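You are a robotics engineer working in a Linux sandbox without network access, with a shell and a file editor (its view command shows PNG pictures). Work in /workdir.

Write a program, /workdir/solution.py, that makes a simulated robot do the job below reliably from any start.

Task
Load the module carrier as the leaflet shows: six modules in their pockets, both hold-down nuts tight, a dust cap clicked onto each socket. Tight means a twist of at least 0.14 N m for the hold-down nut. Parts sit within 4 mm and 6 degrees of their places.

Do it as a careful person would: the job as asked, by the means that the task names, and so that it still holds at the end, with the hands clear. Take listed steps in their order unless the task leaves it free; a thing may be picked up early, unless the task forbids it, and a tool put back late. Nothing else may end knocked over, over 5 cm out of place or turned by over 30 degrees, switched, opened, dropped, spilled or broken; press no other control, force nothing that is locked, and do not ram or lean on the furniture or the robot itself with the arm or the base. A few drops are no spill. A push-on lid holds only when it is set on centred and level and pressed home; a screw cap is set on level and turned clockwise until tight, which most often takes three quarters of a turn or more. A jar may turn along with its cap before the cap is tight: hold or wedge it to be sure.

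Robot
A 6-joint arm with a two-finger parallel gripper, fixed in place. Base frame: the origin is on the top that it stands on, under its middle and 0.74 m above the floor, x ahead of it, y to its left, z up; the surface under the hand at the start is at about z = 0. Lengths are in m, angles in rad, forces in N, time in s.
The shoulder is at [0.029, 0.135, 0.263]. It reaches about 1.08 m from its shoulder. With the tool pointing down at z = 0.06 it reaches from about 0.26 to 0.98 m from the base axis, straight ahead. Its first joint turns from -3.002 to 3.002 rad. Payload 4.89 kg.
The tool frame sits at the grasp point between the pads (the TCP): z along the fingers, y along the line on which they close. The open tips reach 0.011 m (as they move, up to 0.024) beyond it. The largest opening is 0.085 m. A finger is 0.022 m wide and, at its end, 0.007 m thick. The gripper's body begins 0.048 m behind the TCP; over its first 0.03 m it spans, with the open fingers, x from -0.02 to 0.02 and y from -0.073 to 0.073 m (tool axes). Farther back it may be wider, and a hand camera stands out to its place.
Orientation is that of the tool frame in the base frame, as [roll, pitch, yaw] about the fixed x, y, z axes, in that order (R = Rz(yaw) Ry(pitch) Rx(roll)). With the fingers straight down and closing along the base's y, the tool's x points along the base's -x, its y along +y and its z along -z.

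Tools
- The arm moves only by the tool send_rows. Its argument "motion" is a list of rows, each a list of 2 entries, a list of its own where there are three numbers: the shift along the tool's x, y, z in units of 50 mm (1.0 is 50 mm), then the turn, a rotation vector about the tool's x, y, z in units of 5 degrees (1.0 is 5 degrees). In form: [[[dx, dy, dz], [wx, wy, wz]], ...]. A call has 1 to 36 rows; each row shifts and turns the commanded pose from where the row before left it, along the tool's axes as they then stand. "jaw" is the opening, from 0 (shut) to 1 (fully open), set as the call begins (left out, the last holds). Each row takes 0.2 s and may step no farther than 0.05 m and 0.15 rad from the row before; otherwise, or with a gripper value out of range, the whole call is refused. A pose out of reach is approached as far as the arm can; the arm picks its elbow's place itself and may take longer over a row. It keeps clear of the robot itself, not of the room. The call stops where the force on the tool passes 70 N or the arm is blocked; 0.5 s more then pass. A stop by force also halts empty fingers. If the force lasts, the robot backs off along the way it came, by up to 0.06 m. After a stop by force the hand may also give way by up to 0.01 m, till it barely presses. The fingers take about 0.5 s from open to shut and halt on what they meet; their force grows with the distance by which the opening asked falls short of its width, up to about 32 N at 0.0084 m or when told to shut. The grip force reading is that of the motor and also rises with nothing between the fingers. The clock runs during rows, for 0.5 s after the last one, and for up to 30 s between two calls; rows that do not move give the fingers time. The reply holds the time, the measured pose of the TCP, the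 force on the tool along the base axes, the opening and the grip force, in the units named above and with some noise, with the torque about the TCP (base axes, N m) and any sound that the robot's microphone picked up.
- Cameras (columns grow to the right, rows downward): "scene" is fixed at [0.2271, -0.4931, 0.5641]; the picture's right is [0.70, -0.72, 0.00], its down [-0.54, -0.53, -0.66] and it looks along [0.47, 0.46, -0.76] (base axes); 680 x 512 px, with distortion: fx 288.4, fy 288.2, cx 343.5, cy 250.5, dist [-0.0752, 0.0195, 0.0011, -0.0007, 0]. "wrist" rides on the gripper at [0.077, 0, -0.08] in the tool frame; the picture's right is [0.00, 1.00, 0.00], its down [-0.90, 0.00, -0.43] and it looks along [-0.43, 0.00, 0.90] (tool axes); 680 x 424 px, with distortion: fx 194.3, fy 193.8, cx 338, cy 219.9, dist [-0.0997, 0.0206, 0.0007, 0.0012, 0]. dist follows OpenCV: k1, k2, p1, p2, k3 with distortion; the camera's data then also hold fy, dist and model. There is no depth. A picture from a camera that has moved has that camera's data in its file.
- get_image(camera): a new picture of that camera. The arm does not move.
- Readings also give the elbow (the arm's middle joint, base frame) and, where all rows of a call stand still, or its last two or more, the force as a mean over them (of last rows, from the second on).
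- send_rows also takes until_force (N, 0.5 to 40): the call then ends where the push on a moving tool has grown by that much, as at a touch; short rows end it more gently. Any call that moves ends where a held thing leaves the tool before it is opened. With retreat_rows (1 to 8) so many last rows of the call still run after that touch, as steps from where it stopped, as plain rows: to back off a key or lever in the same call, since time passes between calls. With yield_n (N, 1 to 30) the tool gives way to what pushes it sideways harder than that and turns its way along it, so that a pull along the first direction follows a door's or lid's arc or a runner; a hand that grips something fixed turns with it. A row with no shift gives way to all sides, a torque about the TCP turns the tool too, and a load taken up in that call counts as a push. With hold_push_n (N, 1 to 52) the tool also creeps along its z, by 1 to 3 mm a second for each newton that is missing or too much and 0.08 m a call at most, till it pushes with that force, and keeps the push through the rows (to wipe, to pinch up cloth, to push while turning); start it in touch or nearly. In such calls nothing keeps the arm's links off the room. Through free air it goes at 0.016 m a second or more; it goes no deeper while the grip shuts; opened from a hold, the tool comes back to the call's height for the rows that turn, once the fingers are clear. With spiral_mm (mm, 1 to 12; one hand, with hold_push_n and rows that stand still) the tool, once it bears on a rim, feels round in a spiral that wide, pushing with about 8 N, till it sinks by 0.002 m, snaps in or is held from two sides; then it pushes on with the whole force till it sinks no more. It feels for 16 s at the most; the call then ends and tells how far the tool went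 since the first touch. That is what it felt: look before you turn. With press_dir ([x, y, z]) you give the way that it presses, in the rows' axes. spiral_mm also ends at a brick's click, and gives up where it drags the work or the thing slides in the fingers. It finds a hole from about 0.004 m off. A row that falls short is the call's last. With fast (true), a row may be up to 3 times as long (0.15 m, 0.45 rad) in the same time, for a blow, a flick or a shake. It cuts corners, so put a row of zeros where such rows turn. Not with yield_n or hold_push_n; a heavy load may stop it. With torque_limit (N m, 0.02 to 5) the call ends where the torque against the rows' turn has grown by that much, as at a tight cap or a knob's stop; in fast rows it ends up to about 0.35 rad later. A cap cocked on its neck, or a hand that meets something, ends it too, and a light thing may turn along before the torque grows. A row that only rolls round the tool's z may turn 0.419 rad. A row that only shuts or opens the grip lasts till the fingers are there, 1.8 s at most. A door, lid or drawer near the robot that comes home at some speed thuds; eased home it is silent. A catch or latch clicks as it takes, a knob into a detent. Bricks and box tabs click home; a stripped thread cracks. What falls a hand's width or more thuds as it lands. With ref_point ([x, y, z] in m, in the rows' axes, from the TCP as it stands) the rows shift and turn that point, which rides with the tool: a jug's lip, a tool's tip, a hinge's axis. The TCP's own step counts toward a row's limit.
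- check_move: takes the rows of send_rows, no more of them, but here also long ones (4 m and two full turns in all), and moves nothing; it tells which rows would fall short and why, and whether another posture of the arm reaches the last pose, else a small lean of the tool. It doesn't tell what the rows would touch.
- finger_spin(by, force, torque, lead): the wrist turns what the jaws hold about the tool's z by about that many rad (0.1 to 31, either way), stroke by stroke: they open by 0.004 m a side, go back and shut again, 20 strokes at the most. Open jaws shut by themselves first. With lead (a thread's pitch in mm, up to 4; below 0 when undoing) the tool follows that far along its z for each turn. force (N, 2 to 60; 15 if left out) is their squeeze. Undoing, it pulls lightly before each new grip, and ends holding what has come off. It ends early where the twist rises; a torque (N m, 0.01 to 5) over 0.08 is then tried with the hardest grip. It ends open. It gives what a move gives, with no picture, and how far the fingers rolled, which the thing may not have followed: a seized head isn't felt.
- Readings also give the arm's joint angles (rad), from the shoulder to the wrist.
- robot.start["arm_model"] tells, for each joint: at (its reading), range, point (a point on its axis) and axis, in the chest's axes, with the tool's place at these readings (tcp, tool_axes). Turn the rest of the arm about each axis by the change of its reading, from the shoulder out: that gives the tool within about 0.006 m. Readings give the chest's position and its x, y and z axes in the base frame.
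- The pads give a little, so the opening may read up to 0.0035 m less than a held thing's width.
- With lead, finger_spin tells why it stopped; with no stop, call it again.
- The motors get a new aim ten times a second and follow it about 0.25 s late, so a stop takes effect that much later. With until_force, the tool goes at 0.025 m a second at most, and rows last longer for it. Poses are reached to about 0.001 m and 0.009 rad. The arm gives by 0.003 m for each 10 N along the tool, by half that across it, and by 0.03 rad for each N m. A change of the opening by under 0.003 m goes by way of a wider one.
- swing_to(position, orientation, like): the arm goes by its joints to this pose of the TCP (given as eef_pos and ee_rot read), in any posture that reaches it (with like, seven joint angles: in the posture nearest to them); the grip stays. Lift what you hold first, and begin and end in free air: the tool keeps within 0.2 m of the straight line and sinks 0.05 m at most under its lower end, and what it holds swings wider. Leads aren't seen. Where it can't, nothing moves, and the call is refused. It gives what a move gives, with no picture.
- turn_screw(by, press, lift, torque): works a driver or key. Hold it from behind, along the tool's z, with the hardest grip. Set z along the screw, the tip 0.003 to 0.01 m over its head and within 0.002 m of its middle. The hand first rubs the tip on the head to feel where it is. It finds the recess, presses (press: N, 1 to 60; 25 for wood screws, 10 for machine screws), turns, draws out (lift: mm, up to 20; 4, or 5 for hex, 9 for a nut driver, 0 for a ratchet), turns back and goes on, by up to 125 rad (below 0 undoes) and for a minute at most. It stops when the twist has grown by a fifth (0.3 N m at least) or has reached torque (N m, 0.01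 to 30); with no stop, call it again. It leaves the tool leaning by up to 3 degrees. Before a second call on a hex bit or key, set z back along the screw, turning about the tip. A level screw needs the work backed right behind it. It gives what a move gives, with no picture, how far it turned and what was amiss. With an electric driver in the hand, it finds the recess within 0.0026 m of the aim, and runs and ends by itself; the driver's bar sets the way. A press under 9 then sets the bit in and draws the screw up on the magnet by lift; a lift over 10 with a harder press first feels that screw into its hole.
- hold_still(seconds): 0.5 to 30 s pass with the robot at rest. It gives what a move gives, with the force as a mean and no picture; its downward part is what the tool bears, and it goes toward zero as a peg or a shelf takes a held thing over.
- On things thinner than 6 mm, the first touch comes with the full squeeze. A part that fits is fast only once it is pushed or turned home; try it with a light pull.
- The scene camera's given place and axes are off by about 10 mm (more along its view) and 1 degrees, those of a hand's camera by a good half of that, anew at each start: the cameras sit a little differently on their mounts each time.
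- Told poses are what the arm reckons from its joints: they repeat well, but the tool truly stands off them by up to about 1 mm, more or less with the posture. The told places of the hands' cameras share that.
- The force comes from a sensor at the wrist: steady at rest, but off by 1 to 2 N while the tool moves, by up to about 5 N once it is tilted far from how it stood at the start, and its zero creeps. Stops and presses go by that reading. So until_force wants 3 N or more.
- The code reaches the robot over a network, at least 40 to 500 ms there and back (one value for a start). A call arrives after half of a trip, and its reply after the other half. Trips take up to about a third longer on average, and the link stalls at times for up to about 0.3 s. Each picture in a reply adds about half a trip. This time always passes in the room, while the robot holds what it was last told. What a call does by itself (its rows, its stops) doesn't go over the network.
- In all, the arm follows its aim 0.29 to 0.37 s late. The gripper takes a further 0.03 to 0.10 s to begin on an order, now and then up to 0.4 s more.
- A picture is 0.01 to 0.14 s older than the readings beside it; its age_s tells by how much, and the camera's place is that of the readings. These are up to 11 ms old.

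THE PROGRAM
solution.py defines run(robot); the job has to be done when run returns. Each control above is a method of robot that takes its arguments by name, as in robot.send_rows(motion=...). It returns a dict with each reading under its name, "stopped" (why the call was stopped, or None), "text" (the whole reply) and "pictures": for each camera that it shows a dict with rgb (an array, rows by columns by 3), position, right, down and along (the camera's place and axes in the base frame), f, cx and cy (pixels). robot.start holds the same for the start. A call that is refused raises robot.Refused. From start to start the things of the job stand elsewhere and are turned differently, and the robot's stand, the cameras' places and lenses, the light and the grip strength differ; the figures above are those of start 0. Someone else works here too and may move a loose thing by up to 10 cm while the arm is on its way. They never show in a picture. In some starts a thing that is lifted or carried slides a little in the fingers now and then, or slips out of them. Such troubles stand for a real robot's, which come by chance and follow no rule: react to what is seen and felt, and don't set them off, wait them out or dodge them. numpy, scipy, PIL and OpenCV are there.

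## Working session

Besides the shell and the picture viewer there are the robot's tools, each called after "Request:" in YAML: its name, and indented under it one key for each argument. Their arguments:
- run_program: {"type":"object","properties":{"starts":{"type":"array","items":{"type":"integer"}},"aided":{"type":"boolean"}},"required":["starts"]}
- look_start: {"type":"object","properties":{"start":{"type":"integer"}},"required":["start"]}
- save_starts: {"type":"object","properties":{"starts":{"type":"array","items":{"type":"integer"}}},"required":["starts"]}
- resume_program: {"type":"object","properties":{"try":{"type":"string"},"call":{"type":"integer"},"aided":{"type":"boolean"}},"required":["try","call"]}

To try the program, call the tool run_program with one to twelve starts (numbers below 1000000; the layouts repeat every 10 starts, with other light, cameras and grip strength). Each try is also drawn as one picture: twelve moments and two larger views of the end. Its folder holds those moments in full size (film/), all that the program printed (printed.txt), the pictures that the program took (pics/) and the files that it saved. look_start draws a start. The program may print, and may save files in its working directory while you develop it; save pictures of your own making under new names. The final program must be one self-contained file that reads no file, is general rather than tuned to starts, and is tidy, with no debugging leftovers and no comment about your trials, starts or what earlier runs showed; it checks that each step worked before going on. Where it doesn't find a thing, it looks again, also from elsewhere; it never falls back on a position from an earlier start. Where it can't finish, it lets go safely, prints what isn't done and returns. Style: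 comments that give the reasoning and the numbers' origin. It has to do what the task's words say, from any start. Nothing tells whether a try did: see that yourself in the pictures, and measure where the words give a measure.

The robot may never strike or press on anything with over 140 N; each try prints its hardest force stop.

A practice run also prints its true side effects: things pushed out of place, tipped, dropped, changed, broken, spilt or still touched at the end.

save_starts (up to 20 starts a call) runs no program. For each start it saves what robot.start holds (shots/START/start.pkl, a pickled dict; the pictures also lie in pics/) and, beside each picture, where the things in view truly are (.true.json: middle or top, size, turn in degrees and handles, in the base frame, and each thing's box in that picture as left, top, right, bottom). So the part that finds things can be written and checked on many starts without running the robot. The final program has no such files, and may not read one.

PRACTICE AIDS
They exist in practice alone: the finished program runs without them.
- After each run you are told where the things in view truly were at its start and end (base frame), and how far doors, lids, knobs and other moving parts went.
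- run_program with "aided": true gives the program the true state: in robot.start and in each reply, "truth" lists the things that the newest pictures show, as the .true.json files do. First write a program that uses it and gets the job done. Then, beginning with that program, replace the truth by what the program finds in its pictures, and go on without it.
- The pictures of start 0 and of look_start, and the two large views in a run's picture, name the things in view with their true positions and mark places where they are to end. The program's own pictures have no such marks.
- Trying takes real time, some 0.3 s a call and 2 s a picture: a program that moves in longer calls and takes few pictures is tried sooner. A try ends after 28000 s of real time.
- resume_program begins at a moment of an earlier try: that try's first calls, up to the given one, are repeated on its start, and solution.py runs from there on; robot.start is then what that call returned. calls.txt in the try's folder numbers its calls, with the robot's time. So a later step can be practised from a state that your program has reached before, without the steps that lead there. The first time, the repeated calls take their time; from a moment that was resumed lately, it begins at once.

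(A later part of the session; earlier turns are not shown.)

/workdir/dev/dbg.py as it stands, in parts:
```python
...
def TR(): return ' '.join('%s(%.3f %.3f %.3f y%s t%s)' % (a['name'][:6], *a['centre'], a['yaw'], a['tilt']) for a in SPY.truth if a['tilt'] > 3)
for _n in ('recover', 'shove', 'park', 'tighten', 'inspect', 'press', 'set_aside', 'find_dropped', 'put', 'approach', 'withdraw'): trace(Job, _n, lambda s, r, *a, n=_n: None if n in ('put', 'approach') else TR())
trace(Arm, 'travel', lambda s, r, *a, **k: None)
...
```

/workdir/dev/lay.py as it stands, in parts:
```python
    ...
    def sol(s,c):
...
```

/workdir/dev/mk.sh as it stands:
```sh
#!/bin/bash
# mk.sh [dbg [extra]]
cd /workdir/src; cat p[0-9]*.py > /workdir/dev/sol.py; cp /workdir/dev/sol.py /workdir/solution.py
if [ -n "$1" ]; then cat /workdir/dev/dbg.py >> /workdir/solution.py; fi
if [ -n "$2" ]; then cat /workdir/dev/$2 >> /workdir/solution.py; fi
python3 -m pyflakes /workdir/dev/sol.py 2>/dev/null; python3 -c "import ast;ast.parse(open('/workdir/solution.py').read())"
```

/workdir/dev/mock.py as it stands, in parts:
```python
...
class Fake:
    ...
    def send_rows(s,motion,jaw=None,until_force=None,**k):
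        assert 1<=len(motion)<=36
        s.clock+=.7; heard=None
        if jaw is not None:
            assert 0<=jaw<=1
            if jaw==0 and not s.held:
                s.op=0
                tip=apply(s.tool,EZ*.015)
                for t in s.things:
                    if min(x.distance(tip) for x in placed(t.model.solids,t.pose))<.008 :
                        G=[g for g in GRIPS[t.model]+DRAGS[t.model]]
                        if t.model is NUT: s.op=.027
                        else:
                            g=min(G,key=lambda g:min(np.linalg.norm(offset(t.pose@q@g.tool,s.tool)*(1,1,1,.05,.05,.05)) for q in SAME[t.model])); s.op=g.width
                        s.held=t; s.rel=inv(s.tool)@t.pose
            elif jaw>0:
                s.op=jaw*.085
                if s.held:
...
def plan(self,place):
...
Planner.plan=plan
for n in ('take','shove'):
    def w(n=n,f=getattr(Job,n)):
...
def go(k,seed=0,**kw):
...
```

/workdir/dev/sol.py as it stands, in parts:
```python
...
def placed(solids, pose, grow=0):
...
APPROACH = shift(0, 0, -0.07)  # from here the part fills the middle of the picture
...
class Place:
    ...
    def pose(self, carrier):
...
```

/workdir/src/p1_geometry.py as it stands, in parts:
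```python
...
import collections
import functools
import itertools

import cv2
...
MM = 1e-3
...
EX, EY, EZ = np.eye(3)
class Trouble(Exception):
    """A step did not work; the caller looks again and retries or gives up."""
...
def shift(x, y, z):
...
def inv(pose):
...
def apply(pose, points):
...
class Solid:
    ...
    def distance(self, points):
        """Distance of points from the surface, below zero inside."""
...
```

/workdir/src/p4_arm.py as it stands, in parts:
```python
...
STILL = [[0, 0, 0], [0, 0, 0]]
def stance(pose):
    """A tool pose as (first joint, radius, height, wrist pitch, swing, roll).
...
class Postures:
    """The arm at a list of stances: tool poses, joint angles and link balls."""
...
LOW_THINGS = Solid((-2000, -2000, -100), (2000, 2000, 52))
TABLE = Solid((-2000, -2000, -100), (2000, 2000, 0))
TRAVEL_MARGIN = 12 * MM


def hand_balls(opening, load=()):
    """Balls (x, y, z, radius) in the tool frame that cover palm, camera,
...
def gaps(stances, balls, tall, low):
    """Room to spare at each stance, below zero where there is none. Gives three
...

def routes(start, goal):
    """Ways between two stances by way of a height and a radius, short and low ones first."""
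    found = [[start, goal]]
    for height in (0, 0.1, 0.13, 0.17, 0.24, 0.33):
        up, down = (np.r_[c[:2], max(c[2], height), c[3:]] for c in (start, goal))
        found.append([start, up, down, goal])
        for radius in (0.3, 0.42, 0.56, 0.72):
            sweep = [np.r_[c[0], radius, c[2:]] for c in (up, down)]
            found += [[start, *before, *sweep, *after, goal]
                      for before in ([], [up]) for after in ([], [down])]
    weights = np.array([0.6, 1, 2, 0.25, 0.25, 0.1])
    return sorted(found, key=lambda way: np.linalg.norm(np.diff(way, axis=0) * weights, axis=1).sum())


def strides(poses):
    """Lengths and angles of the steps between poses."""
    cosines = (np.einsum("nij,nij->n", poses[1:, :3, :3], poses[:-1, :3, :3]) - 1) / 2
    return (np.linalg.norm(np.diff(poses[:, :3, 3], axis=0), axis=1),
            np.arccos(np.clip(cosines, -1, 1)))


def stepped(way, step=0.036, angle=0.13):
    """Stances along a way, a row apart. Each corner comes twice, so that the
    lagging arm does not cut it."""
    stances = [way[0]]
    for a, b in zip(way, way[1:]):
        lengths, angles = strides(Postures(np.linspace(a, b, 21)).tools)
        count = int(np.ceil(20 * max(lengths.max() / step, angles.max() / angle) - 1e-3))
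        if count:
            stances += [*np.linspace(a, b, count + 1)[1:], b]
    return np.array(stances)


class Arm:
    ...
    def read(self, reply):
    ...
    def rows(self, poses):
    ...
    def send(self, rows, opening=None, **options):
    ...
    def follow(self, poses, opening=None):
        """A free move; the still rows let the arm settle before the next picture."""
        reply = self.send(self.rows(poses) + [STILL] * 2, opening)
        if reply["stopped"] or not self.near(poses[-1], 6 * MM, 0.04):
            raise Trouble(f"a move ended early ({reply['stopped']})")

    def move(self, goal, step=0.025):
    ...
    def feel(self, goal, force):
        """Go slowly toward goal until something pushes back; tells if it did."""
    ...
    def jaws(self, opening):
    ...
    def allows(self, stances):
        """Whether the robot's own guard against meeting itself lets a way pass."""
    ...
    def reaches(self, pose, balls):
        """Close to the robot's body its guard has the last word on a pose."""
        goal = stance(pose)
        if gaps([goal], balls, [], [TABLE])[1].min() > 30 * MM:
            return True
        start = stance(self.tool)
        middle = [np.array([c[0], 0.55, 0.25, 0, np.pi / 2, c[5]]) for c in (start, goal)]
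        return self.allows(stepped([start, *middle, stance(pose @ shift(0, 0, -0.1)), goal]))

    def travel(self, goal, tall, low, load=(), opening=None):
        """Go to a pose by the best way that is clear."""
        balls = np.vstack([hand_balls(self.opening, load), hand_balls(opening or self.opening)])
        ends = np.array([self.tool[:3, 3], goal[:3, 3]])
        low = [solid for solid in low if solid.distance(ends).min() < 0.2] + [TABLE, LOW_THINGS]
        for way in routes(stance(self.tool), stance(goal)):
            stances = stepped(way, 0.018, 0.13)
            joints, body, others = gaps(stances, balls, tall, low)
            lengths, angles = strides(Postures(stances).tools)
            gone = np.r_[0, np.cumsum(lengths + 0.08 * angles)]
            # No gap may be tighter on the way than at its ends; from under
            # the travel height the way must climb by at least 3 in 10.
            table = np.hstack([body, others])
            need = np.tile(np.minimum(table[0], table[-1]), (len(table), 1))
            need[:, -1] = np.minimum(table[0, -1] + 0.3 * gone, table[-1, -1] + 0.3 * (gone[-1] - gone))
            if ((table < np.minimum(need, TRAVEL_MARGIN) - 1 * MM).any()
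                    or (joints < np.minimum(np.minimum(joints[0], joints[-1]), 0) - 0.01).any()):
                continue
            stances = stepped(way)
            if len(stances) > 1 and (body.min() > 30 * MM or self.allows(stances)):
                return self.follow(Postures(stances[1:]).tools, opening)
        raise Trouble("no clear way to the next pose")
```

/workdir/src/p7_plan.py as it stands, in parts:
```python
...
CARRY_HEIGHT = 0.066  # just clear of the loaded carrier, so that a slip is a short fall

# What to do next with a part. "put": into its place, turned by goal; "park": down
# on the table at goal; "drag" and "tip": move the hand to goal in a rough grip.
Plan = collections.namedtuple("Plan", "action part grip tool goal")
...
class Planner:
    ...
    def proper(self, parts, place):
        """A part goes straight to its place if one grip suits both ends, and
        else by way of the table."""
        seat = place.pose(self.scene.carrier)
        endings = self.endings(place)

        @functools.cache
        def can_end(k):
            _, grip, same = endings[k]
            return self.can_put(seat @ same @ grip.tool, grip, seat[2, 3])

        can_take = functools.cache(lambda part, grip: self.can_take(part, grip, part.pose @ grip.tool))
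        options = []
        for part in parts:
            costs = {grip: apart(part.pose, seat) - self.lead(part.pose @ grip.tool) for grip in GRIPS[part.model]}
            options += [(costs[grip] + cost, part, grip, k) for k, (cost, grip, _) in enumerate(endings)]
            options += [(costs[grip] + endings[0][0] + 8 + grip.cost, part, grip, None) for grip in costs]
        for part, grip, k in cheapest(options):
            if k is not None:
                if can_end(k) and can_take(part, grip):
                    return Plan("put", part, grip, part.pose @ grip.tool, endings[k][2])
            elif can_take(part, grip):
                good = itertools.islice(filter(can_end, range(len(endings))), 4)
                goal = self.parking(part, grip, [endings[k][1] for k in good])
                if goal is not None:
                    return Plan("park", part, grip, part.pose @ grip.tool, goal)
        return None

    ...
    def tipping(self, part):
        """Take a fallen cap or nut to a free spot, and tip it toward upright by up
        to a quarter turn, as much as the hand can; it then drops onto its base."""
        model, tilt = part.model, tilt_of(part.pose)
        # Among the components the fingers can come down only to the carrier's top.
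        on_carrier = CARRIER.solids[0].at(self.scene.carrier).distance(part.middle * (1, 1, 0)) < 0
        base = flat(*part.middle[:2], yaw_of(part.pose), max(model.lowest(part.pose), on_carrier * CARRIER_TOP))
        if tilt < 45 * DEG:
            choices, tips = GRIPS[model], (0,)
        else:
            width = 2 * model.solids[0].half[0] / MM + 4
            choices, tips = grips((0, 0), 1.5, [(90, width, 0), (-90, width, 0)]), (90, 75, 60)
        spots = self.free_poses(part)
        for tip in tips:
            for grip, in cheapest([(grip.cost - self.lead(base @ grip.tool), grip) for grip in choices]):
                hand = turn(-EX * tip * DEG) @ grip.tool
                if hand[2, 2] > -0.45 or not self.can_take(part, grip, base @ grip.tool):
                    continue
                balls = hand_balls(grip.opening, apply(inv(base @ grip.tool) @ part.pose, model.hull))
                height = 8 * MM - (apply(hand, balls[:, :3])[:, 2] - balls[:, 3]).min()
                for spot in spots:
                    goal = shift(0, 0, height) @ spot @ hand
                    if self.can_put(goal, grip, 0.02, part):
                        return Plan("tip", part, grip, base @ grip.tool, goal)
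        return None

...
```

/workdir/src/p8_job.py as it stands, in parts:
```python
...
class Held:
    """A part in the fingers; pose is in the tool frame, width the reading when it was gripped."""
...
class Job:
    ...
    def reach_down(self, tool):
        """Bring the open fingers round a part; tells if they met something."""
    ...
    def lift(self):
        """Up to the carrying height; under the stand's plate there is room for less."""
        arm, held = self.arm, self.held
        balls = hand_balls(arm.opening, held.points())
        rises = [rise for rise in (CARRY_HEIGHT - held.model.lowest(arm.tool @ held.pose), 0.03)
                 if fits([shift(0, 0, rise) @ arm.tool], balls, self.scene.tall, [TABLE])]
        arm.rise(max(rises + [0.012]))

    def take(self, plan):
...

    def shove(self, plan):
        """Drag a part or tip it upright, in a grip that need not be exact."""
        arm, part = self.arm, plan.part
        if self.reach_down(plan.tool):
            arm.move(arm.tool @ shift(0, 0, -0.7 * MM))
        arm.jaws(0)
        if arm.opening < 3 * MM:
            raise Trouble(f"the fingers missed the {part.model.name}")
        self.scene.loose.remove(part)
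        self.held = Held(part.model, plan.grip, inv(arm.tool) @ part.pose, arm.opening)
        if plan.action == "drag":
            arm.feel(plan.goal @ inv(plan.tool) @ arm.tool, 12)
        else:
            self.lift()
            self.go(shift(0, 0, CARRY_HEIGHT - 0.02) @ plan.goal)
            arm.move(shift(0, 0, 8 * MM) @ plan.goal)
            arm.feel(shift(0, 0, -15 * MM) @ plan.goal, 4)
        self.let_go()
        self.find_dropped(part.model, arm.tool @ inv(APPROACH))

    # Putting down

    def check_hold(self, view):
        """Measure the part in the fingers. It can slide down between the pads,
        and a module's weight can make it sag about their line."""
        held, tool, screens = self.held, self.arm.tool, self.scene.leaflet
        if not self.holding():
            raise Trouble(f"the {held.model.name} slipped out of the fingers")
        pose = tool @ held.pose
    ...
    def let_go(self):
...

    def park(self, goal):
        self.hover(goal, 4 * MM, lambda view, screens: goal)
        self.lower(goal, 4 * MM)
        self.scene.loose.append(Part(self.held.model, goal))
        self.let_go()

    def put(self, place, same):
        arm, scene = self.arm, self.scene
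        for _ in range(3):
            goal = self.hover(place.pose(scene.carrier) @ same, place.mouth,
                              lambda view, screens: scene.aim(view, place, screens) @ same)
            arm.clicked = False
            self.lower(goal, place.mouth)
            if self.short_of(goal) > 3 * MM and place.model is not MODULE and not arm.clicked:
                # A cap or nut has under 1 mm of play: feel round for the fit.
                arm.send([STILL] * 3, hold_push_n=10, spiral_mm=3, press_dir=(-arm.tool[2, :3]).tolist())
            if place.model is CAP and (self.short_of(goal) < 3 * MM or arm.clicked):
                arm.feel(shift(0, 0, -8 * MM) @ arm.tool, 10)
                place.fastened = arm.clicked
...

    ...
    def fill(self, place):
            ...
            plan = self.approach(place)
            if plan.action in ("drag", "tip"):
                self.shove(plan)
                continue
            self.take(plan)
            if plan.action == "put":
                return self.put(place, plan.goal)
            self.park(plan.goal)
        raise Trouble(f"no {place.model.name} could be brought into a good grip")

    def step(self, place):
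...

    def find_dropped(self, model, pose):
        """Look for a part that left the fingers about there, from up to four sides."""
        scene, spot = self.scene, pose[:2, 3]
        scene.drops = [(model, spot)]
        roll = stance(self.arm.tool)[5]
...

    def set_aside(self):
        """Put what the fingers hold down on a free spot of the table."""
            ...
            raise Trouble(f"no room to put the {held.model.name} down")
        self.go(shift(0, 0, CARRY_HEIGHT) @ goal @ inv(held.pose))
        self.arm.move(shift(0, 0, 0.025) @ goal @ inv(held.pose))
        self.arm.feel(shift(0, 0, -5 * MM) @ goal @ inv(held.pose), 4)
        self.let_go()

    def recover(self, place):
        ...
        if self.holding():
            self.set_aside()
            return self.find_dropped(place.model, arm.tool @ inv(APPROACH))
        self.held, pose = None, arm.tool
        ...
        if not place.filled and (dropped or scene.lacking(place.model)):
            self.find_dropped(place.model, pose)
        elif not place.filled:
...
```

```bash
cd /workdir; python3 - <<'E'
s=open('src/p4_arm.py').read()
a=s.index("def routes("); b=s.index("def strides(")
s=s[:a]+'''def find_way(start, goal, clear):
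    """Stances from start to goal with clear legs between them, or None.

    The search (A*) changes one term at a time, to its value at either end or
    to a handy one; needless corners are then left out.
    """
    handy = [[(start[0] + goal[0]) / 2], [0.3, 0.42, 0.56, 0.72], [0.1, 0.13, 0.17, 0.24, 0.33],
             [0], [np.pi / 2], []]
    weights = np.array([0.6, 1, 2, 0.25, 0.25, 0.1])  # about the hand's path for a unit of each
    queue, seen = [(0, 0, [start])], set()
    while queue and len(seen) < 300:
        _, cost, way = heapq.heappop(queue)
        here = way[-1]
        if here in seen or (len(way) > 1 and not clear(way[-2], here)):
            continue
        seen.add(here)
        if clear(here, goal):
            way.append(goal)
            for k in range(len(way) - 2, 0, -1):
                if clear(way[k - 1], way[k + 1]):
                    del way[k]
            return way
        for k in range(6):
            for value in [start[k], goal[k]] + handy[k]:
                there = (*here[:k], value, *here[k + 1:])
                spent = cost + weights[k] * abs(value - here[k]) + 0.02
                left = np.abs(np.subtract(there, goal)) @ weights
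                heapq.heappush(queue, (spent + left, spent, way + [there]))
    return None


'''+s[b:]
s=s.replace('''def strides(poses):
    """Lengths and angles of the steps between poses."""
    cosines = (np.einsum("nij,nij->n", poses[1:, :3, :3], poses[:-1, :3, :3]) - 1) / 2
    return (np.linalg.norm(np.diff(poses[:, :3, 3], axis=0), axis=1),
            np.arccos(np.clip(cosines, -1, 1)))
''','''def strides(a, b):
    """Lengths and angles of the steps from poses a to poses b."""
    cosines = ((a[..., :3, :3] * b[..., :3, :3]).sum((-1, -2)) - 1) / 2
    return np.linalg.norm((b - a)[..., :3, 3], axis=-1), np.arccos(np.clip(cosines, -1, 1))
''')
s=s.replace('''        lengths, angles = strides(Postures(np.linspace(a, b, 21)).tools)
''','''        tools = Postures(np.linspace(a, b, 21)).tools
        lengths, angles = strides(tools[:-1], tools[1:])
''')
a=s.index("    def travel(")
s=s[:a]+'''    def travel(self, goal, tall, low, load=(), opening=None):
        """Go to a pose by a short way that is clear."""
        balls = np.vstack([hand_balls(self.opening, load), hand_balls(opening or self.opening)])
        ends = np.array([self.tool, goal])
        low = [s for s in low if s.distance(ends[:, :3, 3]).min() < 0.2] + [TABLE, LOW_THINGS]
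        start, finish = (tuple(stance(pose)) for pose in ends)
        end_joints, *tables = gaps([start, finish], balls, tall, low)
        end_gaps, refused = np.hstack(tables), set()

        def clear(a, b):
            # No gap may be tighter on the way than at its ends; from under
            # the travel height the way must climb by at least 3 in 10.
            stances = stepped([a, b], 0.018)
            joints, *tables = gaps(stances, balls, tall, low)
            lengths, angles = strides(Postures(stances).tools[:, None], ends)
            need = np.tile(end_gaps.min(0), (len(stances), 1))
            need[:, -1] = (end_gaps[:, -1] + 0.3 * (lengths + 0.08 * angles)).min(1)
            return ((a, b) not in refused
                    and (np.hstack(tables) > np.minimum(need, TRAVEL_MARGIN) - 1 * MM).all()
                    and (joints > np.minimum(end_joints.min(0), 0) - 0.01).all())

        for _ in range(5):
            way = find_way(start, finish, clear)
            if way is None:
                break
            stances = np.vstack([stepped(way), finish])
            tight = [leg for leg in zip(way, way[1:]) if gaps(stepped(leg), balls, [], low)[1].min() < GUARDED]
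            if not tight or self.allows(stances):
                return self.follow(Postures(stances[1:]).tools, opening)
            refused.update(tight)
        raise Trouble("no clear way to the next pose")
'''
s=s.replace('''TRAVEL_MARGIN = 12 * MM
''','''TRAVEL_MARGIN = 12 * MM
GUARDED = 30 * MM  # nearer than this to the robot's body, its own guard is asked too
''')
s=s.replace("[1].min() > 30 * MM:","[1].min() > GUARDED:")
s=s.replace('''        reply = self.send(self.rows(poses) + [STILL] * 2, opening)''','''        reply = self.send(self.rows(poses) + [STILL] * 2, opening)''')
s=s.replace("stances = np.vstack([stepped(way), finish])","stances = stepped(way)").replace('''        if count:
            stances += [*np.linspace(a, b, count + 1)[1:], b]''','''        stances += [*np.linspace(a, b, count + 1)[1:], b]''')
open('src/p4_arm.py','w').write(s)
s=open('src/p1_geometry.py').read()
s=s.replace("import functools\n","import functools\nimport heapq\n")
open('src/p1_geometry.py','w').write(s)

s=open('src/p8_job.py').read()
a=s.index("    def shove("); b=s.index("    # Putting down")
s=s[:a]+'''    def rearrange(self, plan):
        """Drag, park or tip a part. The grip need not be exact, as the part is found anew."""
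        arm, part = self.arm, plan.part
        if self.reach_down(plan.tool):
            if plan.action == "park":
                raise Trouble(f"the fingers met something on the way to the {part.model.name}")
            arm.move(arm.tool @ shift(0, 0, -0.7 * MM))
        arm.jaws(0)
        if arm.opening < 3 * MM:
            raise Trouble(f"the fingers missed the {part.model.name}")
        self.scene.loose.remove(part)
        self.held = Held(part.model, plan.grip, inv(arm.tool) @ part.pose, arm.opening)
        if plan.action == "drag":
            arm.feel(plan.goal @ inv(plan.tool) @ arm.tool, 12)
            self.let_go()
        else:
            self.lift()
            self.set_down(plan.goal)
        self.find_dropped(part.model, (plan.goal @ inv(plan.tool) @ part.pose)[:2, 3])

'''+s[b:]
a=s.index("    def park("); b=s.index("    def put(")
s=s[:a]+'''    def set_down(self, tool):
        """Put the held part on the table, which it meets about at this tool pose,
        or sooner if it has slid or sagged."""
        self.go(shift(0, 0, CARRY_HEIGHT) @ tool)
        self.arm.move(shift(0, 0, 0.025) @ tool)
        self.arm.feel(shift(0, 0, -5 * MM) @ tool, 4)
        self.let_go()

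'''+s[b:]
s=s.replace('''            if plan.action in ("drag", "tip"):
                self.shove(plan)
                continue
            self.take(plan)
            if plan.action == "put":
                return self.put(place, plan.goal)
            self.park(plan.goal)
''','''            if plan.action == "put":
                self.take(plan)
                return self.put(place, plan.goal)
            self.rearrange(plan)
''')
s=s.replace('''        self.go(shift(0, 0, CARRY_HEIGHT) @ goal @ inv(held.pose))
        self.arm.move(shift(0, 0, 0.025) @ goal @ inv(held.pose))
        self.arm.feel(shift(0, 0, -5 * MM) @ goal @ inv(held.pose), 4)
        self.let_go()
''','''        self.set_down(goal @ inv(held.pose))
        return goal[:2, 3]
''')
s=s.replace('''    def find_dropped(self, model, pose):
        """Look for a part that left the fingers about there, from up to four sides."""
        scene, spot = self.scene, pose[:2, 3]
''','''    def find_dropped(self, model, spot):
        """Look for a part that left the fingers about there, from up to four sides."""
        scene = self.scene
''')
s=s.replace('''            self.set_aside()
            return self.find_dropped(place.model, arm.tool @ inv(APPROACH))''','''            return self.find_dropped(place.model, self.set_aside())''')
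s=s.replace("self.find_dropped(place.model, pose)","self.find_dropped(place.model, pose[:2, 3])")
open('src/p8_job.py','w').write(s)
s=open('src/p7_plan.py').read()
s=s.replace('''# What to do next with a part. "put": into its place, turned by goal; "park": down
# on the table at goal; "drag" and "tip": move the hand to goal in a rough grip.''','''# What to do next with a part that the hand grips at the pose tool. "put": into its
# place, turned by goal; "park", "drag" and "tip": let go with the hand at goal.''')
s=s.replace('return Plan("park", part, grip, part.pose @ grip.tool, goal)','return Plan("park", part, grip, part.pose @ grip.tool, goal @ grip.tool)')
s=s.replace('height = 8 * MM - (apply','height = 4 * MM - (apply')
open('src/p7_plan.py','w').write(s)
s=open('dev/mock.py').read()
s=s.replace("tip=apply(s.tool,EZ*.015)","tip=apply(s.tool,EZ*.02)").replace("('take','shove')","('take','rearrange')")
open('dev/mock.py','w').write(s)
E
sed -i "s/'shove', 'park'/'rearrange', 'set_down'/" dev/dbg.py
dev/mk.sh; cd dev; (timeout 550 python3 mock.py 0 0 0 1 2 3 4 > /tmp/a.txt 2>&1 &  timeout 550 python3 mock.py 0 0 5 6 7 8 9 > /tmp/b.txt 2>&1; wait); cat /tmp/a.txt /tmp/b.txt | uniq -c| cut -c1-300 | tail -80
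```

```text
      1 The carrier is loaded.
      1 ## 0 0 14 clock 789 pics 86 cpu 6 put:m-30
      1 The carrier is loaded.
      1 ## 1 1 14 clock 772 pics 86 cpu 8 put:m-15 put:m22
      1 The carrier is loaded.
      1 ## 2 2 14 clock 801 pics 86 cpu 10 put:m15 put:m30 put:c15
      8 module 6: no clear way to the next pose
      1 Not done: module 6, nut 1, nut 2, cap 1, cap 2, cap 3, cap 4, cap 5, cap 6
      1 ## 3 3 14 clock 288 pics 53 cpu 11 put:m22 park:m22
      8 module 6: no clear way to the next pose
      1 Not done: module 6, nut 1, nut 2, cap 1, cap 2, cap 3, cap 4, cap 5, cap 6
      1 ## 4 4 14 clock 215 pics 39 cpu 6 put:m8 put:m-8 put:m22
      1 The carrier is loaded.
      1 ## 5 5 14 clock 871 pics 105 cpu 11 put:m8 put:m-15 put:m-22 put:c8 put:c-8 put:c-15
      8 module 6: the fingers missed the module
      1 Not done: module 6, nut 1, nut 2, cap 1, cap 2, cap 3, cap 4, cap 5, cap 6
      1 ## 6 6 14 clock 363 pics 67 cpu 27 put:m-8 park:m38 drag:m30
      8 module 6: no clear way to the next pose
      1 Not done: module 6, nut 1, nut 2, cap 1, cap 2, cap 3, cap 4, cap 5, cap 6
      1 ## 7 7 14 clock 239 pics 38 cpu 8 put:m-8 put:m8 park:m60
      1 The carrier is loaded.
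      1 ## 8 8 14 clock 788 pics 86 cpu 10 put:m22 put:n8
      8 module 5: no clear way to the next pose
      1 Not done: module 5, module 6, nut 1, nut 2, cap 1, cap 2, cap 3, cap 4, cap 5, cap 6
      1 ## 9 9 14 clock 271 pics 51 cpu 34 put:m15
```

```bash
cd /workdir/dev; cat > t17.py <<'E'
from mock import *
import mock,collections
_f=sol.find_way
def find_way(start,goal,clear):
    n=[0,0]
    def c(a,b):
        r=clear(a,b); n[0]+=1; n[1]+=bool(r); return r
    r=_f(start,goal,c)
    if r is None:
        print('fail',np.array(start),np.array(goal),n, clear(start,start), clear(goal,goal))
        cl=dict(zip(clear.__code__.co_freevars,[c.cell_contents for c in clear.__closure__]))
        print((cl['end_gaps']*1e3).round(0),cl['end_joints'])
    return r
sol.find_way=find_way
sol.TRIES=1
for k in sys.argv[1:]: go(int(k))
E
python3 t17.py 3 4 7 9 | cut -c1-200 | grep -v "^Not"
```

```text
fail [ 0.14  0.18  0.07  0.36  1.72 -0.38] [-0.01  0.38  0.11  0.33  1.77 -0.52] [19, 0] True True
[[ 61. 137.  24.  40.  64. 282. 144. 303. 321. 364. 350.  30. -22.]
 [ 76. 137. 192. 231. 213. 437. 227. 136. 146. 169. 136.  66.  14.]] [[2.76 0.32 0.09 2.29 1.08 2.64]
 [2.89 0.59 0.61 2.52 1.03 2.5 ]]
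module 6: no clear way to the next pose
fail [ 0.14  0.18  0.07  0.36  1.72 -0.38] [-0.01  0.38  0.11  0.33  1.77 -0.52] [19, 0] True True
[[ 61. 137.  24.  40.  64. 282. 144. 303. 321. 364. 350.  30. -22.]
 [ 76. 137. 192. 231. 213. 437. 227. 136. 146. 169. 136.  66.  14.]] [[2.76 0.32 0.09 2.29 1.08 2.64]
 [2.89 0.59 0.61 2.52 1.03 2.5 ]]
## 3 0 14 clock 279 pics 53 cpu 9 put:m22 park:m22
fail [ 1.15  0.22  0.07  0.16  1.92 -1.12] [-0.56  0.23  0.11  0.37  1.47  0.26] [19, 0] True True
[[ 52. 129.  29.  30.  74. 291. 171. 344. 371. 415. 439. 170. 322. 413. 255. 337. 399. 425. 428. 300. 323. 327. 274. 283.  30. -22.]
 [ 91. 136. 159. 195. 154. 340. 136. 181. 224. 279. 379.  44.  39. 116.  52.  65. 130. 161. 155.  52.  70.  61. 137. 138.  66.  14.]] [[1.75 0.38 0.05 1.99 0.88 1.9 ]
 [2.34 0.28 0.25 2.51 1.12 2.76]]
module 6: no clear way to the next pose
fail [ 1.15  0.22  0.07  0.16  1.92 -1.12] [ 1.12  0.39  0.11  0.15  1.93 -1.16] [37, 1] True True
[[ 52. 129.  29.  30.  74. 291. 171. 344. 371. 415. 439.  30. -22.]
 [ 53. 132. 136. 202. 213. 459. 242. 269. 289. 306. 273.  66.  14.]] [[1.75 0.38 0.05 1.99 0.88 1.9 ]
 [1.78 0.55 0.49 2.25 0.87 1.86]]
## 4 0 14 clock 206 pics 39 cpu 4 put:m8 put:m-8 put:m22
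fail [-0.88  0.12  0.05  0.97  2.06 -0.32] [-0.72  0.27  0.1   1.04  1.48  0.05] [19, 0] True True
[[ 48. 137.   0.  34.  53. 183. 179. 193. 197. 243. 343.  75. 132. 118. 115. 124.  91.  85.  92.  90.  12. -40.]
 [129. 137. 176. 219. 198. 380. 211.  91. 102. 102. 201.  93. 264. 276. 273. 193. 194. 188. 129. 128.  66.  14.]] [[2.02 0.77 0.24 2.6  0.74 2.7 ]
 [2.18 0.8  0.74 2.55 1.13 2.97]]
module 6: no clear way to the next pose
fail [-0.88  0.12  0.05  0.97  2.06 -0.32] [-0.72  0.27  0.1   1.04  1.48  0.05] [19, 0] True True
[[ 48. 137.   0.  34.  53. 183. 179. 193. 197. 243. 343.  75. 132. 118. 115. 124.  91.  85.  92.  90.  12. -40.]
 [129. 137. 176. 219. 198. 380. 211.  91. 102. 102. 201.  93. 264. 276. 273. 193. 194. 188. 129. 128.  66.  14.]] [[2.02 0.77 0.24 2.6  0.74 2.7 ]
 [2.18 0.8  0.74 2.55 1.13 2.97]]
## 7 0 14 clock 230 pics 38 cpu 6 put:m-8 put:m8 park:m60
fail [-1.75  0.69  0.23 -0.    1.57 -0.36] [-2.62  0.33  0.22  0.34  1.63 -0.17] [1344, 299] True True
[[105.  24. 430. 504. 387. 426.  24. 446. 449. 477. 536. 219. 167.]
 [107.  11. 130. 249. 243. 115.  11. 610. 650. 627. 532. 203. 151.]] [[1.15 0.86 1.18 2.68 1.22 2.66]
 [0.28 0.28 0.63 2.84 1.17 2.85]]
fail [-1.75  0.69  0.23 -0.    1.57 -0.36] [-2.66  0.36  0.18  0.69  1.71 -0.17] [1075, 299] True True
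[[105.  24. 430. 504. 387. 426.  24. 446. 449. 477. 536. 219. 167.]
 [ 98.  11. 111. 249. 287. 109.  19. 654. 688. 703. 654. 164. 112.]] [[1.15 0.86 1.18 2.68 1.22 2.66]
 [0.24 0.6  0.85 2.6  1.09 2.85]]
fail [ 0.38  0.23  0.18  0.67  1.77 -0.25] [-2.62  0.35  0.22  0.34  1.63 -0.16] [947, 299] True True
[[ 87. 137. 106. 195. 156. 410. 140. 299. 299. 316. 248. 156. 176. 168. 164. 112.]
 [108.   9. 141. 264. 259. 128.   9. 622. 666. 638. 549. 498. 482. 480. 203. 151.]] [[2.52 0.31 0.49 2.68 1.03 2.77]
 [0.28 0.32 0.67 2.84 1.17 2.86]]
fail [ 0.38  0.23  0.18  0.67  1.77 -0.25] [2.78 0.23 0.18 0.67 1.36 0.26] [880, 299] True True
[[ 87. 137. 106. 195. 156. 410. 140. 299. 299. 316. 248. 156. 176. 168. 164. 112.]
 [135.  15.  96. 148. 175. 115. 101. 622. 673. 638. 548. 391. 366. 363. 164. 112.]] [[2.52 0.31 0.49 2.68 1.03 2.77]
 [0.12 0.32 0.5  2.68 1.01 2.76]]
fail [-0.91  0.19  0.07  0.23  1.69 -0.48] [-1.74  0.33  0.11  0.06  1.32  1.34] [19, 0] True True
[[ 60. 137.  29.  53.  58. 211. 139. 157. 159. 206. 300.  62. 166. 257. 102. 149. 140. 189. 277. 273. 305. 305.  46.  64.  72. 326. 335.  30. -22.]
 [131.  44. 102. 254. 183. 196.  44. 172. 213. 268. 368.  44.  38.  39.  64. 128. 137.  52.  65.  52.  70.  61. 311. 350. 361. 116. 115.  66.  14.]] [[1.99 0.28 0.03 2.15 1.11 2.54]
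 [1.16 0.42 0.29 2.1  0.97 1.68]]
module 5: no clear way to the next pose
fail [-0.91  0.19  0.07  0.23  1.69 -0.48] [-0.24  0.38  0.11  0.25  1.66 -0.33] [37, 1] True True
[[ 60. 137.  29.  53.  58. 211. 139. 157. 159. 206. 300.  62. 102. 149. 140.  46.  64.  72.  30. -22.]
 [ 96. 137. 198. 234. 217. 418. 195.  54.  59.  74.  98. 135. 152. 152. 152. 114. 180. 192.  66.  14.]] [[1.99 0.28 0.03 2.15 1.11 2.54]
 [2.66 0.54 0.54 2.41 1.14 2.69]]
## 9 0 14 clock 262 pics 51 cpu 33 put:m15
```

```bash
cd /workdir; python3 - <<'E'
s=open('src/p4_arm.py').read()
s=s.replace('''            # No gap may be tighter on the way than at its ends; from under
            # the travel height the way must climb by at least 3 in 10.
''','''            # No gap may be tighter on the way than at its ends. Only near the
            # ends, where the things are freshly seen, may the way run low.
''')
s=s.replace("need[:, -1] = (end_gaps[:, -1] + 0.3 * (lengths + 0.08 * angles)).min(1)","need[:, -1] = (end_gaps[:, -1] + np.maximum(lengths + 0.08 * angles - 0.1, 0)).min(1)")
s=s.replace('''    handy = [[(start[0] + goal[0]) / 2], [0.3, 0.42, 0.56, 0.72], [0.1, 0.13, 0.17, 0.24, 0.33],
             [0], [np.pi / 2], []]''','''    handy = [[(start[0] + goal[0]) / 2], [start[1] + 0.04, start[1] + 0.09, 0.3, 0.42, 0.56, 0.72],
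             [0.1, 0.13, 0.17, 0.24, 0.33], [0], [np.pi / 2], []]''')
open('src/p4_arm.py','w').write(s)
s=open('src/p8_job.py').read()
s=s.replace("held.pose), 0.03)\n","held.pose), 0.03, 0.012)\n").replace("max(rises + [0.012])","max(rises + [4 * MM])")
open('src/p8_job.py','w').write(s)
s=open('dev/mock.py').read()
s=s.replace("placed(t.model.solids,t.pose))<.008 :","placed(t.model.solids,t.pose))<.011 :")
open('dev/mock.py','w').write(s)
E
dev/mk.sh; cd dev; (timeout 550 python3 mock.py 0 0 0 1 2 3 4 > /tmp/a.txt 2>&1 &  timeout 550 python3 mock.py 0 0 5 6 7 8 9 > /tmp/b.txt 2>&1; wait); cat /tmp/a.txt /tmp/b.txt | uniq -c| cut -c1-300 | tail -80
```

```text
      1 The carrier is loaded.
      1 ## 0 0 14 clock 789 pics 86 cpu 6 put:m-30
      1 The carrier is loaded.
      1 ## 1 1 14 clock 772 pics 86 cpu 8 put:m-15 put:m22
      1 The carrier is loaded.
      1 ## 2 2 14 clock 801 pics 86 cpu 10 put:m15 put:m30 put:c15
      1 The carrier is loaded.
      1 ## 3 3 14 clock 885 pics 103 cpu 14 put:m22 park:m22 put:m-8 put:c-8
      1 The carrier is loaded.
      1 ## 4 4 14 clock 787 pics 86 cpu 8 put:m8 put:m-8 put:m22 put:n15 put:c-8
      1 The carrier is loaded.
      1 ## 5 5 14 clock 871 pics 105 cpu 11 put:m8 put:m-15 put:m-22 put:c8 put:c-8 put:c-15
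      1 The carrier is loaded.
      1 ## 6 6 14 clock 858 pics 103 cpu 19 put:m-8 park:m38 drag:m30 put:m-30 put:n15 put:c8
      1 The carrier is loaded.
      1 ## 7 7 14 clock 850 pics 88 cpu 12 put:m-8 put:m8 park:m60 put:c-8
      1 The carrier is loaded.
      1 ## 8 8 14 clock 788 pics 86 cpu 10 put:m22 put:n8
      1 The carrier is loaded.
      1 ## 9 9 14 clock 901 pics 105 cpu 39 put:m15 park:m60 put:c8
```

```bash
cd /workdir; dev/mk.sh dbg
```

```text
(no output)
```

Request:
run_program:
  starts: [6,7,9,3]
  aided: true

```text
start 6: the program ran to its end; ended at 956 s after 314 calls; force stops 0; side effects: none; picture: runs/010_start6/film.png
truly, at the start (base frame, m): module carrier middle [0.675, 0.214, 0.02], turned -137.0 degrees; tested control module middle [0.574, 0.502, 0.015], turned -33.0 degrees; tested control module middle [0.834, 0.677, 0.015], turned -75.0 degrees; tested control module middle [0.889, 0.378, 0.015], turned -160.0 degrees; tested control module middle [0.975, 0.524, 0.015], turned 149.0 degrees; tested control module middle [0.53, 0.014, 0.015], turned -131.0 degrees; tested control module middle [0.442, -0.185, 0.015], turned 44.0 degrees; dust cap middle [0.455, 0.352, 0.011], turned -60.0 degrees; dust cap middle [0.387, 0.183, 0.011], turned 65.0 degrees; dust cap middle [0.334, 0.275, 0.011], turned -74.0 degrees; dust cap middle [0.288, 0.123, 0.011], turned -144.0 degrees; dust cap middle [0.443, 0.082, 0.011], turned 120.0 degrees; dust cap middle [0.325, 0.072, 0.011], turned 82.0 degrees; hold-down nut middle [0.406, 0.035, 0.011], turned 41.0 degrees; hold-down nut middle [0.276, -0.078, 0.011], turned -28.0 degrees
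truly, at the end (base frame, m): module carrier middle [0.673, 0.215, 0.02], turned -137.0 degrees; tested control module middle [0.791, 0.238, 0.021], turned -137.0 degrees; tested control module middle [0.628, 0.26, 0.021], turned 43.0 degrees; tested control module middle [0.641, 0.099, 0.021], turned -138.0 degrees; tested control module middle [0.553, 0.191, 0.021], turned 43.0 degrees; tested control module middle [0.705, 0.33, 0.021], turned 42.0 degrees; tested control module middle [0.716, 0.168, 0.021], turned -137.0 degrees; dust cap middle [0.833, 0.217, 0.039], turned -137.0 degrees; dust cap middle [0.683, 0.077, 0.039], turned 42.0 degrees; dust cap middle [0.512, 0.213, 0.039], turned -137.0 degrees; dust cap middle [0.664, 0.352, 0.039], turned -138.0 degrees; dust cap middle [0.757, 0.147, 0.039], turned 43.0 degrees; dust cap middle [0.586, 0.281, 0.039], turned -138.0 degrees; hold-down nut middle [0.71, 0.25, 0.034], turned -118.0 degrees; hold-down nut middle [0.635, 0.18, 0.034], turned -127.0 degrees; leaflet middle [0.862, 0.042, 0.133], turned -135.0 degrees
The carrier is loaded.

start 7: the program ran to its end; ended at 954 s after 380 calls; force stops 0; side effects: none; picture: runs/010_start7/film.png
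truly, at the start (base frame, m): module carrier middle [0.218, -0.352, 0.02], turned 4.0 degrees; tested control module middle [0.192, -0.077, 0.015], turned 73.0 degrees; tested control module middle [0.262, 0.105, 0.015], turned -17.0 degrees; tested control module middle [0.348, -0.113, 0.015], turned 25.0 degrees; tested control module middle [0.445, 0.126, 0.015], turned -76.0 degrees; tested control module middle [0.389, -0.578, 0.015], turned -81.0 degrees; tested control module middle [0.371, -0.687, 0.015], turned -90.0 degrees; dust cap middle [0.127, -0.557, 0.011], turned -71.0 degrees; dust cap middle [0.41, -0.805, 0.011], turned -31.0 degrees; dust cap middle [0.05, -0.645, 0.011], turned 147.0 degrees; dust cap middle [0.249, -0.848, 0.011], turned -33.0 degrees; dust cap middle [0.153, -0.761, 0.011], turned 17.0 degrees; dust cap middle [0.269, -0.734, 0.011], turned -160.0 degrees; hold-down nut middle [0.184, -0.692, 0.011], turned -116.0 degrees; hold-down nut middle [0.209, -0.564, 0.011], turned -81.0 degrees
truly, at the end (base frame, m): module carrier middle [0.217, -0.348, 0.02], turned 4.0 degrees; tested control module middle [0.117, -0.419, 0.021], turned -177.0 degrees; tested control module middle [0.22, -0.412, 0.021], turned -177.0 degrees; tested control module middle [0.11, -0.293, 0.021], turned 3.0 degrees; tested control module middle [0.324, -0.406, 0.021], turned -176.0 degrees; tested control module middle [0.213, -0.286, 0.021], turned 4.0 degrees; tested control module middle [0.315, -0.279, 0.021], turned 3.0 degrees; dust cap middle [0.092, -0.25, 0.039], turned -177.0 degrees; dust cap middle [0.342, -0.449, 0.039], turned 4.0 degrees; dust cap middle [0.194, -0.243, 0.039], turned -177.0 degrees; dust cap middle [0.136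, -0.462, 0.039], turned -177.0 degrees; dust cap middle [0.238, -0.455, 0.039], turned 4.0 degrees; dust cap middle [0.297, -0.236, 0.039], turned -177.0 degrees; hold-down nut middle [0.269, -0.345, 0.034], turned 73.0 degrees; hold-down nut middle [0.166, -0.352, 0.034], turned -75.0 degrees
module 1: a move ended early (None)
The carrier is loaded.

start 9: the program ran to its end; ended at 954 s after 333 calls; force stops 0; side effects: none; picture: runs/010_start9/film.png
truly, at the start (base frame, m): module carrier middle [0.307, -0.341, 0.02], turned -87.0 degrees; tested control module middle [0.208, -0.08, 0.015], turned -114.0 degrees; tested control module middle [0.197, 0.068, 0.015], turned 65.0 degrees; tested control module middle [0.389, -0.109, 0.015], turned -94.0 degrees; tested control module middle [0.459, 0.054, 0.015], turned 124.0 degrees; tested control module middle [0.291, -0.693, 0.015], turned -2.0 degrees; tested control module middle [0.534, -0.664, 0.015], turned 149.0 degrees; dust cap middle [0.407, -0.56, 0.011], turned 93.0 degrees; dust cap middle [0.028, -0.656, 0.011], turned 97.0 degrees; dust cap middle [0.307, -0.892, 0.011], turned -57.0 degrees; dust cap middle [0.058, -0.782, 0.011], turned 82.0 degrees; dust cap middle [0.148, -0.686, 0.011], turned -95.0 degrees; dust cap middle [0.185, -0.802, 0.011], turned -93.0 degrees; hold-down nut middle [0.097, -0.455, 0.011], turned 141.0 degrees; hold-down nut middle [0.197, -0.572, 0.011], turned 114.0 degrees; leaflet middle [0.569, -0.287, 0.133], turned -89.0 degrees
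truly, at the end (base frame, m): module carrier middle [0.304, -0.337, 0.02], turned -87.0 degrees; tested control module middle [0.241, -0.341, 0.021], turned 93.0 degrees; tested control module middle [0.236, -0.237, 0.021], turned 94.0 degrees; tested control module middle [0.362, -0.231, 0.021], turned -87.0 degrees; tested control module middle [0.246, -0.443, 0.021], turned 93.0 degrees; tested control module middle [0.372, -0.437, 0.021], turned -87.0 degrees; tested control module middle [0.366, -0.335, 0.021], turned -87.0 degrees; dust cap middle [0.405, -0.213, 0.039], turned -88.0 degrees; dust cap middle [0.202, -0.461, 0.039], turned -87.0 degrees; dust cap middle [0.193, -0.255, 0.039], turned -86.0 degrees; dust cap middle [0.198, -0.359, 0.039], turned 94.0 degrees; dust cap middle [0.41, -0.316, 0.039], turned 93.0 degrees; dust cap middle [0.415, -0.419, 0.039], turned -87.0 degrees; hold-down nut middle [0.302, -0.286, 0.034], turned 58.0 degrees; hold-down nut middle [0.307, -0.389, 0.034], turned -153.0 degrees; leaflet middle [0.569, -0.287, 0.133], turned -89.0 degrees
module 3: a move ended early (stopped in row 7: the held thing left the tool; the commanded pose is now the measured one)
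module 6: a move ended early (stopped in row 7: the held thing left the tool; the commanded pose is now the measured one)
The carrier is loaded.

start 3: the program ran to its end; ended at 848 s after 305 calls; force stops 0; side effects: none; picture: runs/010_start3/film.png
truly, at the start (base frame, m): module carrier middle [0.349, -0.295, 0.02], turned -88.0 degrees; tested control module middle [0.224, -0.065, 0.015], turned -85.0 degrees; tested control module middle [0.193, 0.083, 0.015], turned -59.0 degrees; tested control module middle [0.382, -0.038, 0.015], turned -92.0 degrees; tested control module middle [0.571, 0.0, 0.015], turned -5.0 degrees; tested control module middle [0.388, -0.542, 0.015], turned 167.0 degrees; tested control module middle [0.524, -0.727, 0.015], turned 59.0 degrees; dust cap middle [0.141, -0.319, 0.011], turned -108.0 degrees; dust cap middle [0.115, -0.684, 0.011], turned -95.0 degrees; dust cap middle [0.15, -0.758, 0.011], turned 114.0 degrees; dust cap middle [0.238, -0.546, 0.011], turned -125.0 degrees; dust cap middle [0.295, -0.73, 0.011], turned -5.0 degrees; dust cap middle [0.167, -0.523, 0.011], turned 172.0 degrees; hold-down nut middle [0.249, -0.624, 0.011], turned -80.0 degrees; hold-down nut middle [0.072, -0.536, 0.011], turned -108.0 degrees; leaflet middle [0.623, -0.302, 0.133], turned -88.0 degrees
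truly, at the end (base frame, m): module carrier middle [0.348, -0.293, 0.02], turned -88.0 degrees; tested control module middle [0.283, -0.295, 0.021], turned 92.0 degrees; tested control module middle [0.28, -0.192, 0.021], turned 92.0 degrees; tested control module middle [0.407, -0.188, 0.021], turned -88.0 degrees; tested control module middle [0.287, -0.397, 0.021], turned 92.0 degrees; tested control module middle [0.411, -0.291, 0.021], turned -88.0 degrees; tested control module middle [0.414, -0.394, 0.021], turned -88.0 degrees; dust cap middle [0.451, -0.171, 0.039], turned 92.0 degrees; dust cap middle [0.244, -0.415, 0.039], turned 92.0 degrees; dust cap middle [0.236, -0.21, 0.039], turned -88.0 degrees; dust cap middle [0.455, -0.273, 0.039], turned 92.0 degrees; dust cap middle [0.24, -0.313, 0.039], turned -88.0 degrees; dust cap middle [0.458, -0.376, 0.039], turned -88.0 degrees; hold-down nut middle [0.346, -0.242, 0.034], turned -166.0 degrees; hold-down nut middle [0.35, -0.345, 0.034], turned -15.0 degrees; leaflet middle [0.623, -0.302, 0.133], turned -88.0 degrees
The carrier is loaded.
```

```bash
cd /workdir; ls runs
```

```text
002_start0
003_start10
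004_start10
005_start10
006_start10
007_start9
008_start0
009_start0
010_start3
010_start6
010_start7
010_start9
```

```bash
cd /workdir/runs; for k in 6 7 9 3; do echo "--- $k"; grep -E "!!|=====|recover|rearrange|set_|find_dropped|press|FALLEN|drag|park|calibrate|stand_leaflet|survey|went since|Traceback" 010_start$k/log.txt | sed -E 's/eef_pos.*finger_force//' | cut -c1-170 | grep -v "fastened True" | grep -v "module . fastened\|nut . fastened"; done
```

```text
--- 6
  7   15 p4 stand_leaflet (0.8661 0.0486 0.0000 y-135.0 t0.0) 
 15   35 p8 calibrate [-2.3  1.3  5.1  1.5  3.9  1.3] (0.6749 0.2148 0.0000 y42.4 t0.0) err [-0.1  0.8  0. ] yaw -0.6 truetilt 0 
 15   35 p8 stand_leaflet (0.8624 0.0401 0.0000 y-138.0 t0.0) 
 20   64 p11 survey m(0.528 0.011) n(0.404 0.034) n(0.273 -0.077) c(0.324 0.071) c(0.335 0.275) c(0.443 0.079) c(0.388 0.181) c(0.286 0.121) m(0.574 0.503) m(0.836 0.674)
 72  170 p28 plan park module (0.9772 0.5225 0.0000 y148.0 t0.0) w46 lean38 h90 goal (0.6829 0.4629 0.0414 y58.0 t142.0) err [ 2.2 -1.5  0. ] yaw -1.0 truetilt 0 
 74  177 p29 plan park module (0.9751 0.5237 0.0000 y148.2 t0.0) w46 lean38 h90 goal (0.6830 0.4628 0.0414 y58.2 t142.0) err [ 0.1 -0.3 -0. ] yaw -0.8 truetilt 0 
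 83  198 p29 set_down  
 91  224 p33 find_dropped  [7.2s]
 91  224 p33 rearrange  [7.3s]
108  260 p38 plan drag module (0.8352 0.6752 0.0000 y-75.5 t0.0) w19 lean30 h-90 goal (0.7462 0.6424 0.0383 y14.5 t150.0) err [ 1.2 -1.8  0. ] yaw -0.5 truetilt 0 
110  266 p39 plan drag module (0.8339 0.6773 0.0000 y-75.9 t0.0) w19 lean30 h-90 goal (0.7450 0.6447 0.0383 y14.1 t150.0) err [-0.1  0.3  0. ] yaw -0.9 truetilt 0 
124  307 p43 find_dropped  [6.0s]
124  307 p43 rearrange  [6.0s]
145  356 p51 survey m(0.528 0.017) n(0.404 0.039) c(0.441 0.085) c(0.285 0.127) c(0.386 0.189) c(0.456 0.354) c(0.323 0.077) n(0.275 -0.075) c(0.337 0.277) [8.9s]
--- 7
  7   12 p4 stand_leaflet (0.6047 -0.3079 0.0000 y-88.5 t0.0) 
 15   36 p8 calibrate [-0.1  0.1 -0.1  2.5  6.  -0.6] (0.2175 -0.3527 0.0000 y3.5 t0.0) err [-0.5 -0.7  0. ] yaw -0.5 truetilt 0 
 15   36 p8 stand_leaflet (0.5847 -0.3130 0.0000 y-91.5 t0.0) 
 20   70 p11 survey m(0.371 -0.688) m(0.389 -0.578) n(0.185 -0.692) n(0.210 -0.564) c(0.269 -0.734) c(0.152 -0.762) c(0.047 -0.643) c(0.126 -0.554) c(0.249 -0.849) m(0.44
 40  116 p14 !! put a move ended early (None)
 50  152 p14 set_down  [14.0s]
 50  152 p14 set_aside  [14.0s]
 52  154 p15 find_dropped  [1.6s]
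 52  154 p15 recover  [15.7s]
156  318 p40 plan park module (0.1924 -0.0773 0.0000 y73.5 t0.0) w46 lean60 h-90 goal (0.3734 -0.0417 0.0379 y103.5 t120.0) err [ 0.4 -0.3  0. ] yaw 0.5 truetilt 0 
169  325 p41 plan park module (0.1913 -0.0772 0.0000 y73.4 t0.0) w46 lean60 h-90 goal (0.3735 -0.0416 0.0379 y103.4 t120.0) err [-0.7 -0.2  0. ] yaw 0.4 truetilt 0 
179  347 p41 set_down  
181  350 p42 find_dropped  
181  350 p42 rearrange  [1.7s]
282  788 p65     send_rows : 42.8 | the tool went since the first touch: [-0.0002, 0.0002, -0.0007] | heard: snap | stopped in row 3: it sank and bears again, or is held 
--- 9
  7   13 p4 stand_leaflet (0.5736 -0.2807 0.0000 y-88.5 t0.0) 
 16   41 p8 calibrate [ 0.6  4.1 -1.5 -5.2 -5.2 -1.9] (0.3062 -0.3408 0.0000 y-86.6 t0.0) err [-0.8  0.2 -0. ] yaw 0.4 truetilt 0 
 16   41 p8 stand_leaflet (0.5736 -0.2807 0.0000 y-88.5 t0.0) 
 21   72 p11 survey m(0.210 -0.080) m(0.460 0.057) m(0.197 0.067) m(0.291 -0.696) m(0.534 -0.664) c(0.404 -0.560) c(0.309 -0.896) m(0.386 -0.108) n(0.200 -0.574) c(0.151 
 60  152 p23 !! take a move ended early (stopped in row 7: the held thing left the tool; the commanded pose is now the measured one)
 64  156 p24 find_dropped  [2.3s]
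 64  156 p24 recover  [2.4s]
117  262 p39 plan park module (0.1938 0.0668 0.0000 y66.2 t0.0) w46 lean60 h-90 goal (0.3859 0.0939 0.0379 y96.2 t120.0) err [-3.2 -1.2  0. ] yaw 1.2 truetilt 0 
124  271 p40 plan park module (0.1959 0.0681 0.0000 y66.0 t0.0) w46 lean60 h-90 goal (0.3860 0.0940 0.0379 y96.0 t120.0) err [-1.1  0.1  0. ] yaw 1.0 truetilt 0 
134  294 p40 set_down  
136  298 p41 find_dropped  
136  298 p41 rearrange  [1.6s]
145  317 p43 !! take a move ended early (stopped in row 7: the held thing left the tool; the commanded pose is now the measured one)
149  321 p44 find_dropped  
149  321 p44 recover  
--- 3
  7   11 p4 stand_leaflet (0.6291 -0.2923 0.0000 y-88.5 t0.0) 
 15   35 p8 calibrate [-1.   1.5 -2.2 10.7 -9.7 -1.6] (0.3490 -0.2944 0.0000 y-87.9 t0.0) err [-0.   0.6 -0. ] yaw 0.1 truetilt 0 
 15   35 p8 stand_leaflet (0.6241 -0.2973 0.0000 y-88.5 t0.0) 
 22   72 p12 survey m(0.387 -0.540) m(0.521 -0.724) n(0.072 -0.535) n(0.248 -0.623) c(0.167 -0.522) c(0.114 -0.682) c(0.149 -0.756) c(0.295 -0.729) c(0.238 -0.545) c(0.13
109  234 p37 plan park module (0.1928 0.0839 0.0000 y-59.3 t0.0) w46 lean22 h90 goal (0.4435 0.0842 0.0418 y-149.3 t158.0) err [-0.2  0.9  0. ] yaw -0.3 truetilt 0 
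116  242 p38 plan park module (0.1932 0.0841 0.0000 y-59.4 t0.0) w46 lean22 h90 goal (0.4435 0.0842 0.0418 y-149.4 t158.0) err [0.2 1.1 0. ] yaw -0.4 truetilt 0 
126  262 p38 set_down  
128  264 p39 find_dropped  [1.9s]
128  264 p39 rearrange  [2.1s]
300  842 p87     send_rows : 28.7 | the tool went since the first touch: [0.0002, 0.0008, -0.0021] | heard: snap | stopped in row 3: it sank and bears again, or is held f
```

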